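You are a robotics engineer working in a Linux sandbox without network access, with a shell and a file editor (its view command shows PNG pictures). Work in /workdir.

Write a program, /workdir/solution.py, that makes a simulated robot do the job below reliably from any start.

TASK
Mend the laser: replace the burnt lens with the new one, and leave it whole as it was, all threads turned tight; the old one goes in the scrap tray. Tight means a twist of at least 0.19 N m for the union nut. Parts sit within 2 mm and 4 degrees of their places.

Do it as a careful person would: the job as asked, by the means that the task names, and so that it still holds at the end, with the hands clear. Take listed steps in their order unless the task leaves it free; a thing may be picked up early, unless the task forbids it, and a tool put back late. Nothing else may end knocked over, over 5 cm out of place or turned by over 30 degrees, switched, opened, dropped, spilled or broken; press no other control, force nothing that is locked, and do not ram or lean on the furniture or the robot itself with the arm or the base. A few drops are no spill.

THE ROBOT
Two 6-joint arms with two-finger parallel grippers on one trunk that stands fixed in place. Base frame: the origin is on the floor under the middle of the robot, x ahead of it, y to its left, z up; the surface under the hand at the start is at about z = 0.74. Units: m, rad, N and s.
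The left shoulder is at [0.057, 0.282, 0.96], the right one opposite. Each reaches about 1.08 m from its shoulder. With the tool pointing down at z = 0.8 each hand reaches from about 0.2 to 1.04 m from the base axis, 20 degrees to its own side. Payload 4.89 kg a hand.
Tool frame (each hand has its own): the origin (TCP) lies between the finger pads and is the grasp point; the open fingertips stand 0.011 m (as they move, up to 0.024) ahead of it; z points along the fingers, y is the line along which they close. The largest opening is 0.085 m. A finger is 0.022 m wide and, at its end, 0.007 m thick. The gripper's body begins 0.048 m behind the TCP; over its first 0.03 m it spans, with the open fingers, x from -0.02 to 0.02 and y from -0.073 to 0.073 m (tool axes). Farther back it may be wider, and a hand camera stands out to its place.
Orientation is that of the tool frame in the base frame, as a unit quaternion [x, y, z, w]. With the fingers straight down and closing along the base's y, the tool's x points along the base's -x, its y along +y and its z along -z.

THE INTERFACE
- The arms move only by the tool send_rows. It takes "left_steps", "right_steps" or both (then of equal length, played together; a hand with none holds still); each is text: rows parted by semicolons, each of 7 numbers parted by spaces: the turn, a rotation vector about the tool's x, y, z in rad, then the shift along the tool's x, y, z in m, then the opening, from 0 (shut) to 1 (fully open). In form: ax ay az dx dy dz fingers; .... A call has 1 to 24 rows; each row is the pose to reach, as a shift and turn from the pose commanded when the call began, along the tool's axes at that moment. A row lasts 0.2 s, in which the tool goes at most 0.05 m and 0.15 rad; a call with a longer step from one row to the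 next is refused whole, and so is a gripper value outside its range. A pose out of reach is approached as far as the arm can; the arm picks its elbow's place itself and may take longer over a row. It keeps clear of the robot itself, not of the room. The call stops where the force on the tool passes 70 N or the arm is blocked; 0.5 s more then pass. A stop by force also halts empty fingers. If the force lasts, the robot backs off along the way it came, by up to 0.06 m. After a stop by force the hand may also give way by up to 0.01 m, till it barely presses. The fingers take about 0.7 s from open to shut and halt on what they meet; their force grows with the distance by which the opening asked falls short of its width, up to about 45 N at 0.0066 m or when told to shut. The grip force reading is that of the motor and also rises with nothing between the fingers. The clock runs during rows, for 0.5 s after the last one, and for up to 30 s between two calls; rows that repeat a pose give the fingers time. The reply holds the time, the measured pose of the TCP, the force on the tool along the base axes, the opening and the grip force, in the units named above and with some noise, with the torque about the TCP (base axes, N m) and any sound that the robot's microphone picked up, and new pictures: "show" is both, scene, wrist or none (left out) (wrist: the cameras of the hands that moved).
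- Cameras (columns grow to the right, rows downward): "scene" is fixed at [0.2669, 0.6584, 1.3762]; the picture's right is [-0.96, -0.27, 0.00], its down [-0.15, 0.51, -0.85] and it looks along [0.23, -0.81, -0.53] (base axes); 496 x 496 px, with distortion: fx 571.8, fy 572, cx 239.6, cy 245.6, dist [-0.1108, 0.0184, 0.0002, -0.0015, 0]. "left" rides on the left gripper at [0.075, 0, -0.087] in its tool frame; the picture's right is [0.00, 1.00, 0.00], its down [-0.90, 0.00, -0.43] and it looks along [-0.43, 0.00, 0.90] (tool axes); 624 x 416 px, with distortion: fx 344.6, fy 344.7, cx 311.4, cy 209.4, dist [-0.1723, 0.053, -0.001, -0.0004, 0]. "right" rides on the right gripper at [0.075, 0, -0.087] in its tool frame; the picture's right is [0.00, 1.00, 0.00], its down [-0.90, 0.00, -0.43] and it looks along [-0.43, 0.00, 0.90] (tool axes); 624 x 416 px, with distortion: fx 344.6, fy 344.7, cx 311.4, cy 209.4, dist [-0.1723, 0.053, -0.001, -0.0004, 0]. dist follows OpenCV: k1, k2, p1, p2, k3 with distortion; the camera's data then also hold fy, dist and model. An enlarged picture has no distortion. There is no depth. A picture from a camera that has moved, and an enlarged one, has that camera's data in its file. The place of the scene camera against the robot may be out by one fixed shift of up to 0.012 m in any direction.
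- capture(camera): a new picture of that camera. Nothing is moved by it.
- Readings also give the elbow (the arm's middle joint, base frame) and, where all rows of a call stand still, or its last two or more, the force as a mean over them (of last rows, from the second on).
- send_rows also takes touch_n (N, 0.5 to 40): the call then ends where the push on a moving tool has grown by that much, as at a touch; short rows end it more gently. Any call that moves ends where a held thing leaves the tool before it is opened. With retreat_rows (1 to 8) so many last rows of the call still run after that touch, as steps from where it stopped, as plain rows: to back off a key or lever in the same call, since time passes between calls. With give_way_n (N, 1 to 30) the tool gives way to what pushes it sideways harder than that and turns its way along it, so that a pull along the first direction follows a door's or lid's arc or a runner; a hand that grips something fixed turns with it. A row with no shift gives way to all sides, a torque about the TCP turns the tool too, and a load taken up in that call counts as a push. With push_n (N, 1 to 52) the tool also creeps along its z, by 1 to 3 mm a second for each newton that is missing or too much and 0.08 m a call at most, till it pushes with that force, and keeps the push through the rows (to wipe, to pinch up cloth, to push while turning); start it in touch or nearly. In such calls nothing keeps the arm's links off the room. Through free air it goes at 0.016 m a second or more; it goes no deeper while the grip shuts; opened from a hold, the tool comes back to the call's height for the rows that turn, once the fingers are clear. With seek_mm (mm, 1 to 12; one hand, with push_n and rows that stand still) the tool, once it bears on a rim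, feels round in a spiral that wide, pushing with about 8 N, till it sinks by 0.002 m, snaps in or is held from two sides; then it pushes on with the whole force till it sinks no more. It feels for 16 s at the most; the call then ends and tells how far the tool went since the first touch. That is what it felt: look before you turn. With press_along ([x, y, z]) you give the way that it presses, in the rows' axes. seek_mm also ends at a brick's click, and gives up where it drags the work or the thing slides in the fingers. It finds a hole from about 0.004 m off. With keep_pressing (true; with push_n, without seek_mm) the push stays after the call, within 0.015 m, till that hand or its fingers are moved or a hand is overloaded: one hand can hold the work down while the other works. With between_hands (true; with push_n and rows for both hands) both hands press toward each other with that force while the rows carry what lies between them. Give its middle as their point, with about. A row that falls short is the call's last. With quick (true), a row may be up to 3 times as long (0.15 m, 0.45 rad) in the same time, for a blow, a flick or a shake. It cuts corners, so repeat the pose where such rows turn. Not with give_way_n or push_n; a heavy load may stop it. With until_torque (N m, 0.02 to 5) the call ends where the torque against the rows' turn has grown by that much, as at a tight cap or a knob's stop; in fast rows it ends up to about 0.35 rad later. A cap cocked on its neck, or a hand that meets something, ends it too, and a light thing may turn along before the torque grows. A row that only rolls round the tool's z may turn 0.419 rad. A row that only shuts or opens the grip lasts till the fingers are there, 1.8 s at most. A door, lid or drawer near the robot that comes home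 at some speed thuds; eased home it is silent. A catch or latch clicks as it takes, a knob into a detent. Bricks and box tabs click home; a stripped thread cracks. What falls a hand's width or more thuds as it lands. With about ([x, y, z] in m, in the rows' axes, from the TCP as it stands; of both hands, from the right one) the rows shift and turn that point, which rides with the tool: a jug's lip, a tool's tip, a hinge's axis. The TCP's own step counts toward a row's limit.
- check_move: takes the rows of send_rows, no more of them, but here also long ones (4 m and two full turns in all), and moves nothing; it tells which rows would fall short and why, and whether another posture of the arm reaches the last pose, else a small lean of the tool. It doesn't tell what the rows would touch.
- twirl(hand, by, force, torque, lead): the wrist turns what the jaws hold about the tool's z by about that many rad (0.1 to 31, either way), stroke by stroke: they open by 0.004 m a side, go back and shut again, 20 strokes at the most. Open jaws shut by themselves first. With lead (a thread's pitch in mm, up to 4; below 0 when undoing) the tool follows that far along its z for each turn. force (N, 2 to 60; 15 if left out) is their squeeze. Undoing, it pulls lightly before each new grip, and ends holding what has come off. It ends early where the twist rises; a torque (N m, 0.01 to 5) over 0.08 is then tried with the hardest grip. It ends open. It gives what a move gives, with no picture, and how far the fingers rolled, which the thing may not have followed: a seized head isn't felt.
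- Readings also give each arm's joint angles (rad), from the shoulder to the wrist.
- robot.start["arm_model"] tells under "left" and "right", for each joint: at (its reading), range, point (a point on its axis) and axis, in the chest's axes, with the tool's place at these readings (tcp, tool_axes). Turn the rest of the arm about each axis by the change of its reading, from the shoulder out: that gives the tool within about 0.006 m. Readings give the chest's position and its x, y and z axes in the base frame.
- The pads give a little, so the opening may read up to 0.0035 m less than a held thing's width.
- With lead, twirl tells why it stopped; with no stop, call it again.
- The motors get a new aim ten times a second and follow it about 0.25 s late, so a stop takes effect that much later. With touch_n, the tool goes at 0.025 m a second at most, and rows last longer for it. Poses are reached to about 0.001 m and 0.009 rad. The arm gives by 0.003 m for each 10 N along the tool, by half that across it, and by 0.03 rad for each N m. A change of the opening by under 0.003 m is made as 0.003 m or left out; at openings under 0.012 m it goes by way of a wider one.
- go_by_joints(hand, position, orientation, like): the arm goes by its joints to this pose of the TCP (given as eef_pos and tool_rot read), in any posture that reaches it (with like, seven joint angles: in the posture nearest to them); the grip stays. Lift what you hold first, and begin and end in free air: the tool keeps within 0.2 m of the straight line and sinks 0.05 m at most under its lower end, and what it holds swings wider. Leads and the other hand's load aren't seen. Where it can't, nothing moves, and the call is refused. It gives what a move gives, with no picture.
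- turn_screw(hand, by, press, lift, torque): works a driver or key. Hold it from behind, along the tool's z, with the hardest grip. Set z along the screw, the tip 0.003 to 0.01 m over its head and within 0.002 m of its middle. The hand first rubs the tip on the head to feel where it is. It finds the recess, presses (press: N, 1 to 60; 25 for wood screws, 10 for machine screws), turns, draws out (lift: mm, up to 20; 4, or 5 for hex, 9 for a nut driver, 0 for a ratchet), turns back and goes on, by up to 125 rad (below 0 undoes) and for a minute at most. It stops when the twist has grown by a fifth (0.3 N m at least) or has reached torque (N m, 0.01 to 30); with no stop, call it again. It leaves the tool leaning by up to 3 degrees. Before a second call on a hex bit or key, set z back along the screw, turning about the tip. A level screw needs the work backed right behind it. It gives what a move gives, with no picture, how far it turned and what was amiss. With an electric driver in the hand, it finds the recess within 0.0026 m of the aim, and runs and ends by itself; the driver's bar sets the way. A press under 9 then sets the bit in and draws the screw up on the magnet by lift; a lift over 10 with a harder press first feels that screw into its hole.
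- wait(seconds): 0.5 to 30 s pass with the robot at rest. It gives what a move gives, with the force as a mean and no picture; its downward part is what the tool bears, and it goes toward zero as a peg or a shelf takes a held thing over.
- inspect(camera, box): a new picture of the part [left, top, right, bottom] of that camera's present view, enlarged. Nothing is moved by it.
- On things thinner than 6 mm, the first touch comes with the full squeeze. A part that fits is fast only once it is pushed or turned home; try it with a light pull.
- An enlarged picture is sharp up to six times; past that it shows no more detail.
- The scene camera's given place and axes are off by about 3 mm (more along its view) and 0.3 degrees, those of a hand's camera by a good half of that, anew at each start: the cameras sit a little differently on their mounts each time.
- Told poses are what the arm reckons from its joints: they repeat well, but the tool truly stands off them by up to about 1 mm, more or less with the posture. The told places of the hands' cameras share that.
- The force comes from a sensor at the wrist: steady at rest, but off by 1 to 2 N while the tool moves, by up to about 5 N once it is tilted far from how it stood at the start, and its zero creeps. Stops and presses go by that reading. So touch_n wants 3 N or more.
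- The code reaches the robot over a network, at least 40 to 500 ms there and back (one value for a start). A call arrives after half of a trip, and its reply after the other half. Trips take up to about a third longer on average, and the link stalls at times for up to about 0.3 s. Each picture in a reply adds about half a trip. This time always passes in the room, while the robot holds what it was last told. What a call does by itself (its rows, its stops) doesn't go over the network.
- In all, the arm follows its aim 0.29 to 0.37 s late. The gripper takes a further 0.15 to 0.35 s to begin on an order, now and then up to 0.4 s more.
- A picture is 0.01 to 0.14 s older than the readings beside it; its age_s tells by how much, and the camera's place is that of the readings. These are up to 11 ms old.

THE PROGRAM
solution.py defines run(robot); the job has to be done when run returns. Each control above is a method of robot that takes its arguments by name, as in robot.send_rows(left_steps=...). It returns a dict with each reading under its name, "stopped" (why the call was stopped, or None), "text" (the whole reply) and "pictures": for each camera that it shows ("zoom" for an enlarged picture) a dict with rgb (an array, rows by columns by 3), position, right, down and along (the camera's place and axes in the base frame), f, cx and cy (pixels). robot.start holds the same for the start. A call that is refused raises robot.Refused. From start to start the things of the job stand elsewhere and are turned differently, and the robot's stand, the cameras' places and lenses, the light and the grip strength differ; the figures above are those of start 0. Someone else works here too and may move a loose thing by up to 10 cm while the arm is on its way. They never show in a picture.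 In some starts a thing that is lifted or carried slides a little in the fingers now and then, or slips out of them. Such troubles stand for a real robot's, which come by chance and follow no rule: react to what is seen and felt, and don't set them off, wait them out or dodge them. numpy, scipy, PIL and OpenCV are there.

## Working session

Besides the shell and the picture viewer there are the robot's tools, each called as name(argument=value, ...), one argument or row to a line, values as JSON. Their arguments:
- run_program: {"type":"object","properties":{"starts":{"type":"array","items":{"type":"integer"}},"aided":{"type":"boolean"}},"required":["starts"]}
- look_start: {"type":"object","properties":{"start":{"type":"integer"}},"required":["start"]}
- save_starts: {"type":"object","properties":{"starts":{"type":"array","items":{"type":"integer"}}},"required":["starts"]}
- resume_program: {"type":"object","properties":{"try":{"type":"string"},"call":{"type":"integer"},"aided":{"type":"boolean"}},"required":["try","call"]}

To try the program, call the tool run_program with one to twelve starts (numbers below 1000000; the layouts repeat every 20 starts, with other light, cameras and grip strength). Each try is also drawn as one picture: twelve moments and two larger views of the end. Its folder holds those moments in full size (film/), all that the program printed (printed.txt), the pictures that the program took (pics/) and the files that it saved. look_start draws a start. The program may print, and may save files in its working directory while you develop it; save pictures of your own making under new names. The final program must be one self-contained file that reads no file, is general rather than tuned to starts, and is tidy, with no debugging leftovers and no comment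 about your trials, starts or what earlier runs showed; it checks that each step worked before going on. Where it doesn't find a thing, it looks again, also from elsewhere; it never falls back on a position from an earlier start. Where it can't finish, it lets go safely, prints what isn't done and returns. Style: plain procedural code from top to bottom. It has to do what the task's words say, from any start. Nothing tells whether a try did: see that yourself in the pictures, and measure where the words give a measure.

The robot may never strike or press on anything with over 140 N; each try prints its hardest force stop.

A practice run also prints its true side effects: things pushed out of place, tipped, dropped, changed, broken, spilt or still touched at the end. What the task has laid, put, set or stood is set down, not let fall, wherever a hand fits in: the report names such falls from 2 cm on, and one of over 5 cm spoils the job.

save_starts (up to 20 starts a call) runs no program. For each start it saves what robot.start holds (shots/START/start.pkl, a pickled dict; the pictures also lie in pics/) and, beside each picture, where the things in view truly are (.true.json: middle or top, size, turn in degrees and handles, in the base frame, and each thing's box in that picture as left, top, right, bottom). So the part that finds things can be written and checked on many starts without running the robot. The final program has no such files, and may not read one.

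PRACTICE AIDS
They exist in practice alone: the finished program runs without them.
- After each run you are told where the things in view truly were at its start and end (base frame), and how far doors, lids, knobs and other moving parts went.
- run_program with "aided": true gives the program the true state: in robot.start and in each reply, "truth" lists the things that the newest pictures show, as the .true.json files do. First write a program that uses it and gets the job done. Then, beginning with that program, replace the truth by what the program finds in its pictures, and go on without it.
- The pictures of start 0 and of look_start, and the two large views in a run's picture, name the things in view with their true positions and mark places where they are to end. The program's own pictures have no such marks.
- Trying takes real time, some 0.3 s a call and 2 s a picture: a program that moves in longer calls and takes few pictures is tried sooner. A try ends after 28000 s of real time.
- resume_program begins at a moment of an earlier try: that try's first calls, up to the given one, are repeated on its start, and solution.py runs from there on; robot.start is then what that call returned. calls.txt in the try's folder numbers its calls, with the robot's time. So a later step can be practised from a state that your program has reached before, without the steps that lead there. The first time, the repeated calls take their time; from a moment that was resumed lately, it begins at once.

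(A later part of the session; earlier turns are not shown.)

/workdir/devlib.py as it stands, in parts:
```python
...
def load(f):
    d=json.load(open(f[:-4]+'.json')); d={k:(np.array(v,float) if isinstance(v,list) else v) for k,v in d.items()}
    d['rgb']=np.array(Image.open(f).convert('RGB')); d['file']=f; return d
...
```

```bash
cd /workdir && cat > t33.py <<'E'
import glob,pickle,re,os,numpy as np
rows=[]
for d in sorted(glob.glob('runs/0[23]*_start*')):
    if not os.path.exists(d+'/dump.pkl'): continue
    txt=open(d+'/log.txt').read()
    if '<< screw_on' not in txt: continue
    D=pickle.load(open(d+'/dump.pkl','rb')); t=D['pics'][-1].get('full',{}).get('union nut')
    if not t: continue
    seg=txt[txt.rindex('>> screw_on'):txt.rindex('<< screw_on')]; seg=seg[:seg.rindex('>> let_go')]; seg=seg[seg.rindex("'until_torque': 0.12}"):]
    seq=[(m.group(1)+('*' if 'stopped' in l else '')+("'" if ' n1 ' in l else '')) for l in seg.split('\n') for m in [re.search(r'Tz (\S+)',l)] if m]
    rows.append((t['yaw'],d[5:],' '.join(seq)))
print(len(rows),sorted(int(r[0]) for r in rows))
for r in sorted(rows)[:4]+sorted(rows)[-12:]: print(r)
E
python t33.py; grep -n "mean" -r runs/039_start211/log.txt | head -3 | cut -c1-300
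```

```text
39 [-101, -75, -73, -71, 64, 81, 81, 81, 81, 82, 82, 82, 82, 82, 82, 83, 83, 84, 84, 84, 85, 88, 88, 88, 88, 89, 91, 99, 99, 100, 100, 100, 103, 103, 104, 104, 105, 105, 121]
(-101.0, '023_start7001', "-0.2* 0.16 0.24 0.31 0.16* 0.47'")
(-75.0, '026_start1026', "-0.22* 0.23 0.24 0.11 0.0* 0.05' 0.44'")
(-73.0, '025_start3022', "-0.23* 0.26 0.3 0.32 0.18* 0.3' 0.12' 0.66'")
(-71.0, '024_start7002', '-0.16* 0.24 0.25 0.36 0.6')
(99.0, '021_start0', "-0.31* 0.28 0.14* -0.05' 0.24' 0.45'")
(99.0, '025_start9011', "-0.12* 0.21 0.23 0.21 0.35 0.14* 0.2' 0.35' 0.56'")
(100.0, '024_start8004', "-0.2* 0.25 0.33 0.24 -0.02* -0.04' 0.21' 0.32' 0.47'")
(100.0, '026_start6034', "-0.16* 0.24 0.27 -0.02 0.13 0.28* 0.45'")
(100.0, '033_start13007', "-0.19* 0.23 0.25 0.25 0.02* 0.06' 0.21' 0.61'")
(103.0, '021_start7', "-0.22* 0.29 0.35 0.24 0.16* 0.25' 0.42'")
(103.0, '025_start8010', "-0.16* 0.22 0.26 0.32 -0.07* 0.42'")
(104.0, '030_start87', "-0.22* 0.26 0.32 0.34 0.02* 0.25' 0.4'")
(104.0, '039_start211', "-0.11* 0.15 0.23 0.23 0.28 -0.07* 0.4'")
(105.0, '025_start8005', "-0.17* 0.15 0.27 0.33 0.26 0.22* 0.23' 0.21' 0.35' 0.53'")
(105.0, '029_start56', "-0.28* 0.06* 0.04' 0.21' 0.44'")
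(121.0, '022_start5024', "0.18* 0.11' 0.36' 0.44'")
```

```bash
cd /workdir && wc -l main.py
```

```text
1197 main.py
```

```bash
cd /workdir && sed -n 1,420p main.py
```

```text
"""Replace the burnt lens of a laser head, with the right arm and its camera.

The union nut is unscrewed and parked, the rings and cones above the lens are lifted off together and parked, the
burnt lens is set down in the scrap tray, and the head is built up again on the new lens and tightened. Parts that
slip or are moved are looked for, stood upright if they have toppled, and put back in their order.
"""
from functools import lru_cache
from types import SimpleNamespace

import cv2
import numpy as np
from scipy.ndimage import binary_fill_holes, distance_transform_edt, label
from scipy.spatial.transform import Rotation

MM = 0.001
EAST, NORTH, UP = np.eye(3)
FULL_OPENING = 0.085
MOST_LEAN = 0.75
LEANS = MOST_LEAN * np.linspace(-1, 1, 5)
CELL = 0.005
OVERVIEW = 0.33
TRIES = 5
YAWS = 0.3 * np.arange(-16, 17)
BLURS = (3.0, 2.2, 1.4, 1.0, 0.6, 0.6)

PITCH = 0.0015
THREAD_LENGTH = 0.0045
STROKE_YAWS = (-1.5, 1.64)
TIGHT = 0.4

TRAY_HALF = np.array([0.06, 0.05])
TRAY_HEIGHT = 0.025
TRAY_FLOOR = 0.004

# The parts are solids of revolution, given as (radius, height) in mm: the outline outside and in the bore, the rims
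# that show as edges, and rings just under the skin that show the colour. seat is the height of the foot over the
# table when the part is fitted, and clear is the height of the head without this part and those above it.
RING_BORE = [(15.5, 0), (15.5, 4.3), (10.7, 4.3)]
LENS = dict(seat=75, clear=79, colour='red',
            outside=[(22, 0), (22, 12), (14, 12), (14, 16)], bore=RING_BORE + [(0, 4.3)],
            rims=[(22, 0.4), (22, 11.3), (13.9, 16), (10.9, 15.8), (15.5, 0), (10.7, 4.3)],
            skin=[(18.5, 1.2), (20.8, 6), (18, 10.8)], window=[(6, 5.5), (6, 14.8)])
PARTS = {
    'burnt lens': dict(LENS, glass='sooty'),
    'new lens': dict(LENS, glass='glassy'),
    'seal ring': dict(seat=87, clear=91, colour='pale',
                      outside=[(22, 0), (22, 10), (14, 10), (14, 14)], bore=RING_BORE,
                      rims=[(22, 0), (22, 10.2), (13.9, 14), (10.7, 14), (15.5, 0), (10.7, 4.3)],
                      skin=[(18.5, 1.2), (20.8, 5), (18, 8.8)]),
    'powder ring': dict(seat=97, clear=101, colour='yellow',
                        outside=[(22, 0), (22, 12), (14, 12), (14, 16)], bore=RING_BORE,
                        rims=[(22, 0.2), (22, 11.5), (13.9, 16), (10.7, 16), (15.5, 0), (10.7, 4.3)],
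                        skin=[(18.5, 1.2), (20.8, 6), (18, 10.8)]),
    'inner cone': dict(seat=109, clear=113, colour='grey',
                       outside=[(22, 0), (22, 10), (15, 10), (4, 36)], bore=RING_BORE + [(2, 36)],
                       rims=[(22, 0), (21.8, 10.2), (15, 10.2), (4, 36), (1.8, 36), (15.3, 0)],
                       skin=[(18.5, 1.2), (20.8, 5), (18, 8.8), (9.5, 19), (5, 30)]),
    'outer cone': dict(seat=119, clear=145, colour='copper',
                       outside=[(22, 0), (22, 10), (18, 10), (7, 34)], bore=[(15.3, 0), (15.3, 10), (3.5, 34)],
                       rims=[(22, 0.3), (21.7, 10), (18, 10), (7, 34), (3.5, 34), (15.3, 0)],
                       skin=[(18.5, 1.2), (20.8, 5), (13.6, 17), (8.6, 28)]),
    'nut': dict(seat=64, clear=153, colour='dark',
                outside=[(29, 0), (29, 69), (27, 71)], bore=[(24, 0), (24, 65), (18.8, 65)],
                rims=[(29, 0.5), (29, 69), (27.1, 71.1), (18.8, 71.1)],
                skin=[(26.5, 1.2), (27.8, 12), (27.8, 35), (27.8, 58), (25, 69.8), (21.5, 69.8)]),
}
STACK = ('seal ring', 'powder ring', 'inner cone', 'outer cone')
HEAD_HEIGHT = PARTS['nut']['clear'] * MM


class Slipped(Exception):
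    """The part is not, or no longer, properly in the fingers."""


class Stuck(Exception):
    """The job cannot go on."""


# ---------------------------------------------------------------- shapes

def apart(points, point):
    """The level distance."""
    return np.linalg.norm((points - point)[..., :2], axis=-1)


def circle(radius, height, count=16):
    angle = np.linspace(0, 2 * np.pi, count, endpoint=False)
    return np.stack([radius * np.cos(angle), radius * np.sin(angle), np.full(count, height)], 1)


def grid_round(centre, half, step):
    """A square of level points round a point, as rows x columns x 3."""
    line = np.arange(-round(half / step), round(half / step) + 1) * step
    return centre + line[:, None, None] * EAST + line[None, :, None] * NORTH


@lru_cache(None)
def pile_of(*names):
    """The shape, in metres, of one part or of several that sit in one another, lowest first."""
    first = PARTS[names[0]]
    pile = SimpleNamespace(names=names, seat=first['seat'] * MM, clear=first['clear'] * MM,
                           sections=[], rims=[], skin=[])
    for part in map(PARTS.get, names):
        lines = {key: (np.array(part[key]) + [0, part['seat'] - first['seat']]) * MM
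                 for key in ('outside', 'bore', 'rims', 'skin', 'window') if key in part}
        pile.sections.append((lines['outside'], lines['bore']))
        pile.rims += [circle(*rim, 96) for rim in lines['rims']]
        pile.skin += [(np.vstack([circle(*ring) for ring in lines[key]]), part[colour])
                      for key, colour in (('skin', 'colour'), ('window', 'glass')) if key in lines]
    pile.rims = np.array(pile.rims)
    pile.outline = np.vstack([outside for outside, _ in pile.sections])
    pile.radius, pile.height = pile.outline.max(0)
    pile.flat = pile.height < 0.03
    pile.grip = 0.0455 if 'nut' in names else min(pile.sections[-1][0][1, 1] / 2, 0.011)
    return pile


def thing_at(pile, foot, axis=UP):
    """A pile in a pose, with its middle, its lowest and highest level, and the radius that it covers on the table."""
    slant = np.hypot(*axis[:2])
    level, spread = foot[2] + pile.outline[:, 1] * axis[2], pile.outline[:, 0] * slant
    return SimpleNamespace(pile=pile, foot=foot, axis=axis, middle=foot + axis * pile.height / 2,
                           low=(level - spread).min(), high=(level + spread).max(),
                           radius=np.hypot(pile.radius, slant * pile.height / 2), upright=axis[2] > 0.98,
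                           frame=Rotation.align_vectors([axis], [UP])[0].as_matrix())


def resting_poses(pile, point, by_a_wall):
    """The ways in which a pile can rest: upright, on its side, and a flat one upside down or leaning on a low wall."""
    tilts = [np.pi / 2, 2.11 if 'cone' in pile.names[-1] else np.pi]
    if by_a_wall and pile.flat:
        tilts += [0.55, np.pi - 0.55]
    axes = [UP] + [axis for tilt in tilts for axis in circle(np.sin(tilt), np.cos(tilt), 16 if tilt < np.pi else 1)]
    things = [thing_at(pile, -axis * pile.height / 2, axis) for axis in axes]
    return [thing_at(pile, point + thing.foot - thing.low * UP, thing.axis) for thing in things]


def in_sight(thing, points, eye):
    """Which points, given in a thing's own frame, it does not itself hide from an eye."""
    sight = (eye - thing.foot) @ thing.frame - points
    sight /= np.linalg.norm(sight, axis=-1, keepdims=True)
    ray = points[..., None, :] + sight[..., None, :] * np.geomspace(0.002, 0.1, 20)[:, None]
    radius, height = np.hypot(ray[..., 0], ray[..., 1]), ray[..., 2]
    solid = [(radius < np.interp(height, outside[:, 1], outside[:, 0], 0, 0) - 0.0002)
             & (radius > np.interp(height, bore[:, 1], bore[:, 0]) - 0.001) for outside, bore in thing.pile.sections]
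    return ~np.any(solid, (0, -1))


# ---------------------------------------------------------------- pictures

def ramp(value, zero, one):
    return np.clip((value - zero) / (one - zero), 0, 1)


def colour_maps(rgb, wood_saturation):
    """How much each pixel looks like each material, and the saturation of the table's wood.

    The wood is the reference for brightness and cast. Its expected saturation tells it from paper in warm light.
    """
    image = cv2.GaussianBlur(rgb.astype(np.float32) / 255, (0, 0), 0.8)
    hue, sat, val = cv2.split(cv2.cvtColor(image, cv2.COLOR_RGB2HSV))
    woody = (hue > 12) & (hue < 60) & (sat > 0.72 * wood_saturation) & (sat < 0.6) & (val > 0.25)
    usual = np.float32([0.7, 0.56, 0.4])
    reference = np.median(image[woody], axis=0) if woody.mean() > 0.03 else usual
    glaring_wood = (val > 0.97) & (hue > 20) & (hue < 65) & (sat > 0.1) & (sat < 0.45)
    saturation = 1 - reference[2] / reference[0]
    unlike_paper = sat > 0.5 * saturation
    glare = ramp(val, 0.9, 0.97)
    hue, sat, val = cv2.split(cv2.cvtColor(image * (usual / reference), cv2.COLOR_RGB2HSV))
    hue = (hue + 90) % 360 - 90
    lit = ramp(val, 0.1, 0.18)
    wood = ramp(hue, 20, 25) * ramp(hue, 46, 41) * ramp(sat, 0.28, 0.34) * ramp(sat, 0.64, 0.57) * ramp(val, 0.3, 0.38)
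    maps = {'wood': np.maximum(wood, glaring_wood & unlike_paper),
            'red': ramp(hue, -25, -15) * ramp(hue, 15, 10) * ramp(sat, 0.2, 0.35) * lit,
            'copper': ramp(hue, 9, 14) * ramp(hue, 32, 27) * ramp(sat, 0.48, 0.58) * lit,
            'yellow': ramp(hue, 32, 37) * ramp(hue, 75, 65) * ramp(sat + 0.12 * glare, 0.55, 0.66) * lit,
            'dark': ramp(val, 0.54, 0.38) * ramp(sat * val, 0.17, 0.11),
            'grey': ramp(sat, 0.4, 0.28) * ramp(val, 0.12, 0.2) * (1 - 0.3 * ramp(val, 0.6, 0.75)) * ~glaring_wood,
            'pale': ramp(sat, 0.34, 0.24) * ramp(val, 0.36, 0.5) * ~glaring_wood,
            'glassy': ramp(sat, 0.34, 0.24) * ramp(val - sat, 0.14, 0.28)}
    return dict(maps, sooty=(1 - maps['glassy']) * (1 - maps['red'])), saturation


def gradients(rgb):
    image = cv2.GaussianBlur(np.sqrt(rgb.astype(np.float32) + 6), (0, 0), 0.6)
    return [cv2.Sobel(image, -1, *way) / 8 for way in ((1, 0), (0, 1))]


def project(pic, points):
    offset = points - pic['position']
    depth = np.maximum(offset @ pic['along'], 1e-3)
    x, y = offset @ pic['right'] / depth, offset @ pic['down'] / depth
    k1, k2, p1, p2, k3 = pic['dist']
    r2 = np.minimum(x * x + y * y, 3)
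    k = 1 + r2 * (k1 + r2 * (k2 + r2 * k3))
    u = x * k + 2 * p1 * x * y + p2 * (r2 + 2 * x * x)
    v = y * k + 2 * p2 * x * y + p1 * (r2 + 2 * y * y)
    return np.stack([pic['f'] * u + pic['cx'], pic['fy'] * v + pic['cy']], -1)


def sample(image, pixels):
    grid = pixels.reshape(-1, pixels.shape[-2], 2).astype(np.float32)
    return cv2.remap(image, grid, None, cv2.INTER_LINEAR).reshape(pixels.shape[:-1] + image.shape[2:])


def share(pic, colour, points, places):
    """For each place, how much of a patch of points round it has a colour in the picture (0 to 1)."""
    pixels = project(pic, places[:, None] + points)
    seen = sample(pic['open'], pixels)
    return (sample(pic[colour], pixels) * seen).sum(1) / np.maximum(seen.sum(1), 0.6 * len(points))


def peaks(places, score, least, spacing):
    """The places with the highest scores over a least one, best first and no nearer to one another than given."""
    found = []
    while score.max(initial=least) > least:
        found.append((score.max(), places[score.argmax()]))
        score = np.where(apart(places, found[-1][1]) < spacing, least, score)
    return found


def likeness(pics, thing, shifts):
    """For each shift of a thing, how well the pictures show its colours on its skin (0 to 1)."""
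    score, count = np.ones(len(shifts)), 0
    for pic in pics:
        for points, colour in thing.pile.skin:
            points = points[in_sight(thing, points, pic['position'])] @ thing.frame.T
            if len(points):
                weight = min(len(points) / 16, 1)
                score *= (0.02 + share(pic, colour, points, thing.foot + shifts)) ** weight
                count += weight
    return score ** (1 / max(count, 1))


def contrast(pics, thing, shifts):
    """For each shift of a thing, how free of its colour the pictures are just outside its outline (0.6 to 1)."""
    rims = thing.pile.rims[:, ::4].reshape(-1, 3) @ thing.frame.T
    shares = []
    for pic in pics:
        outward = Rotation.align_vectors([pic['position'] - thing.middle], [UP])[0].apply(circle(1, 0))
        halo = rims[np.argmax(rims @ outward.T, 0)] + 0.004 * outward
        halo = np.vstack([halo, (halo + np.roll(halo, 1, 0)) / 2])
        shares.append(share(pic, PARTS[thing.pile.names[-1]]['colour'], halo, thing.foot + shifts))
    return np.maximum(1 - 1.5 * np.mean(shares, 0), 0.6)


def rims_in_view(pic, thing):
    """The points on a thing's rims that a picture shows, their pixels, and the direction across the rim at each."""
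    points = thing.foot + thing.pile.rims @ thing.frame.T
    pixels = project(pic, points)
    normals = (np.roll(pixels, 1, 1) - np.roll(pixels, -1, 1))[..., ::-1] * [1, -1]
    normals /= np.linalg.norm(normals, axis=-1, keepdims=True) + 1e-9
    seen = ((pixels > 2) & (pixels < np.array(pic['rgb'].shape[1::-1]) - 3)).all(-1)
    seen &= in_sight(thing, thing.pile.rims, pic['position'])
    return points[seen], pixels[seen], normals[seen]


def fit_rims(pics, thing, shifts, turns=(), blurs=BLURS):
    """Shift and turn a thing, within about the given spans, till its rims lie on edges in the pictures.

    Returns the thing in its new pose, and how well rims and edges agree.
    """
    moves = np.array([[*shift, 0, 0, 0] for shift in shifts] + [[0, 0, 0, *turn] for turn in turns])
    across = np.arange(-40, 40.1, 0.5)
    random = np.random.default_rng(0)
    spread = np.eye(len(moves)) / 2
    for blur in blurs:
        edges, slopes = [], []
        for pic in pics:
            points, pixels, normals = rims_in_view(pic, thing)
            if len(points) < 30:
                return thing, 0.0
            strips = pixels[:, None] + normals[:, None] * across[:, None]
            change = sum(sample(pic['gradient'][way], strips) * normals[:, way, None, None] for way in (0, 1))
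            edges.append(np.linalg.norm(change, axis=-1))
            flow = moves[:, None, :3] + np.cross(moves[:, None, 3:], points - thing.middle)
            slopes.append(((project(pic, points + 0.01 * flow) - pixels) * normals).sum(-1) / 0.01)
        edge = np.vstack(edges)
        edge = edge / (edge + 0.2)
        ridge = cv2.GaussianBlur(edge, (0, 1), blur) - cv2.GaussianBlur(edge, (0, 1), 6 + 2 * blur)
        tried = random.normal(size=(1500, len(moves))) @ spread
        column = ((tried @ np.hstack(slopes) - across[0]) * 2 + 0.5).astype(int).clip(0, len(across) - 1)
        agreement = ridge[np.arange(len(ridge)), column].mean(1)
        ranked = tried[np.argsort(-agreement)]
        spread = 1.2 * np.linalg.cholesky(np.cov(ranked[:45].T)).T
        step = ranked[:1 if blur > 1 else 8].mean(0) @ moves
        axis = Rotation.from_rotvec(step[3:]).apply(thing.axis)
        thing = thing_at(thing.pile, thing.middle + step[:3] - axis * thing.pile.height / 2, axis)
    return thing, agreement.max()


def recognise(pics, guesses, span, on_head=False):
    """Of several guesses at what rests near a place and how, the one that the pictures bear out best, or None.

    The guesses are narrowed down by colour, by a rough fit of the rims and by a fine one.
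    """
    def colours(thing, shifts):
        return likeness(pics, thing, shifts) * (1 if on_head else contrast(pics, thing, shifts))

    if not pics:
        return None
    shifts = grid_round(np.zeros(3), span, 0.003).reshape(-1, 3)
    spans = np.diag([0.004, 0.004, 0.003])
    ranked = []
    for guess in guesses:
        score = colours(guess, shifts)
        foot = guess.foot + shifts[score > score.max() - 0.02].mean(0)
        if score.max() > 0.3:
            ranked.append((score.max(), guess.low, thing_at(guess.pile, foot, guess.axis)))
    for count, blurs in ((80, BLURS[:2]), (8, BLURS)):
        entries, ranked = sorted(ranked, key=lambda entry: -entry[0])[:count], []
        for _, floor, guess in entries:
            thing, agreement = fit_rims(pics, guess, spans, 0.15 * np.eye(3), blurs)
            extent = np.mean([len(rims_in_view(pic, thing)[0]) for pic in pics]) / 400
            merit = agreement * extent ** 0.4 * colours(thing, np.zeros((1, 3)))[0]
            ranked.append((merit / (1 + ((thing.low - floor) / 0.012) ** 2), floor, thing))
    merit, _, thing = max(ranked, key=lambda entry: entry[0], default=(0, 0, None))
    if merit < 0.075:
        return None
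    if abs(thing.axis[2]) > 0.98:
        axis = np.sign(thing.axis[2]) * UP
        thing = fit_rims(pics, thing_at(thing.pile, thing.middle - axis * thing.pile.height / 2, axis), spans)[0]
    return thing


def take_picture(job):
    """A picture from the hand, with its colour maps and the mask of what the fingers and their load leave open."""
    pic = dict(job.robot.capture(camera='right')['pictures']['right'])
    for key in ('position', 'right', 'down', 'along'):
        pic[key] = np.array(pic[key], float)
    pic['position'] += job.turn.apply(job.camera_error)
    maps, saturation = colour_maps(pic['rgb'], job.wood_saturation)
    pic.update(maps, gradient=gradients(pic['rgb']), bare=False)
    if job.head is None:
        job.wood_saturation = saturation
    half = job.width / 2 - 0.004
    (left, top), (right, _) = project(pic, job.position + job.turn.apply([[0.016, -half, 0.024], [0.016, half, 0.024]]))
    pic['open'] = np.ones(pic['rgb'].shape[:2], np.float32)
    pic['open'][int(top):, :int(left)] = pic['open'][int(top):, int(right):] = 0
    if job.held:
        load = load_at(job, job.position, job.turn)
        rims = project(pic, load.foot + load.pile.rims @ load.frame.T).reshape(-1, 2).astype(np.int32)
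        cv2.fillConvexPoly(pic['open'], cv2.convexHull(rims), 0)
        cv2.polylines(pic['open'], [cv2.convexHull(rims)], True, 0, 25)
    if job.wood is not None and pic['position'][2] > job.table + 0.19:
        seen = table_in_view(job, pic)
        wood = cv2.morphologyEx(pic['wood'], cv2.MORPH_OPEN, np.ones((7, 7), np.uint8))
        patches = label(seen & (sample(wood, project(pic, job.cells)) > 0.3))[0]
        pic['bare'] = (patches > 0) & (np.bincount(patches.ravel())[patches] > 30)
        job.wood[seen] = pic['bare'][seen]
        job.ever_bare |= pic['bare']
    return pic


# ---------------------------------------------------------------- the arm

def tool_turn(yaw, lean=0.0):
    """Fingers down, the camera on the robot's side at yaw 0; a positive lean tips the fingers away from the camera."""
    return Rotation.from_euler('ZY', [yaw, np.pi - lean])


def load_at(job, position, turn):
    """The held pile, as it is when the tool has this pose."""
    return thing_at(job.held.pile, position + turn.apply(job.held.foot), turn.apply(job.held.axis))


def note_readings(job, reply):
    job.position = np.array(reply['right_eef_pos'], float)
    job.turn = Rotation.from_quat(reply['right_tool_rot'])
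    job.twist = reply['right_wrist_torque'][2]
    job.width = reply['right_width']
    job.pan = reply['right_joint angles'][0]


def set_aim(job, position, turn):
    """Keep track of the commanded pose, which the rows count from. The yaw is unwrapped along the wrist's range."""
    job.aim, job.aim_turn = position, turn
    x, y, z = turn.as_matrix().T
    job.yaw = job.pan + (np.arctan2(-y[0], y[1]) - job.pan + np.pi) % (2 * np.pi) - np.pi
    job.lean = np.arctan2(-x[2], -z[2])


def send(job, rows, **stops):
    """Play rows of (turn, shift) with the present opening. Returns whether the call was stopped."""
    text = '; '.join(' '.join(f'{value:.5f}' for value in (*row, job.opening / FULL_OPENING)) for row in rows)
    reply = job.robot.send_rows(right_steps=text, **stops)
    note_readings(job, reply)
    if reply['stopped'] or 'out of reach' in reply['text']:
        set_aim(job, job.position, job.turn)
    else:
        set_aim(job, job.aim + job.aim_turn.apply(rows[-1][3:]), job.aim_turn * Rotation.from_rotvec(rows[-1][:3]))
    if job.held and (job.width < 0.03 or 'left the tool' in reply['text']):
        raise Slipped
    return bool(reply['stopped'])


def move(job, target, yaw=None, lean=None, step=0.04, **stops):
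    """Go straight to a pose. Returns whether something stopped the hand on the way."""
    goal = np.array([*target, job.yaw if yaw is None else yaw, job.lean if lean is None else lean])
    for _ in range(4):
        start = np.array([*job.aim, job.yaw, job.lean])
        count = int(max(np.linalg.norm((goal - start)[:3]) / step, np.linalg.norm((goal - start)[3:]) / 0.13)) + 1
        back = job.aim_turn.inv()
        rows = [[*(back * tool_turn(*pose[3:])).as_rotvec(), *back.apply(pose[:3] - job.aim)]
                for pose in np.linspace(start, goal, count + 1)[1:25]]
        if send(job, rows, **stops):
            return True
        if count <= 24:
            break
    # Single readings scatter, so the tracked pose is only drawn a little toward each.
    error = (job.aim_turn.inv() * job.turn).as_rotvec()
    set_aim(job, job.aim + 0.25 * (job.position - job.aim), job.aim_turn * Rotation.from_rotvec(0.25 * error))
    return False


def travel(job, target, yaw, lean=0.0):
    """Rise till the hand and its load pass over what is on the way, go across, and come down to the target."""
    if job.held:
        hang = max(-load_at(job, np.zeros(3), tool_turn(0, tilt)).low for tilt in np.linspace(job.lean, lean, 5))
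        height = job.table + job.held.pile.clear + 0.012 + hang
```

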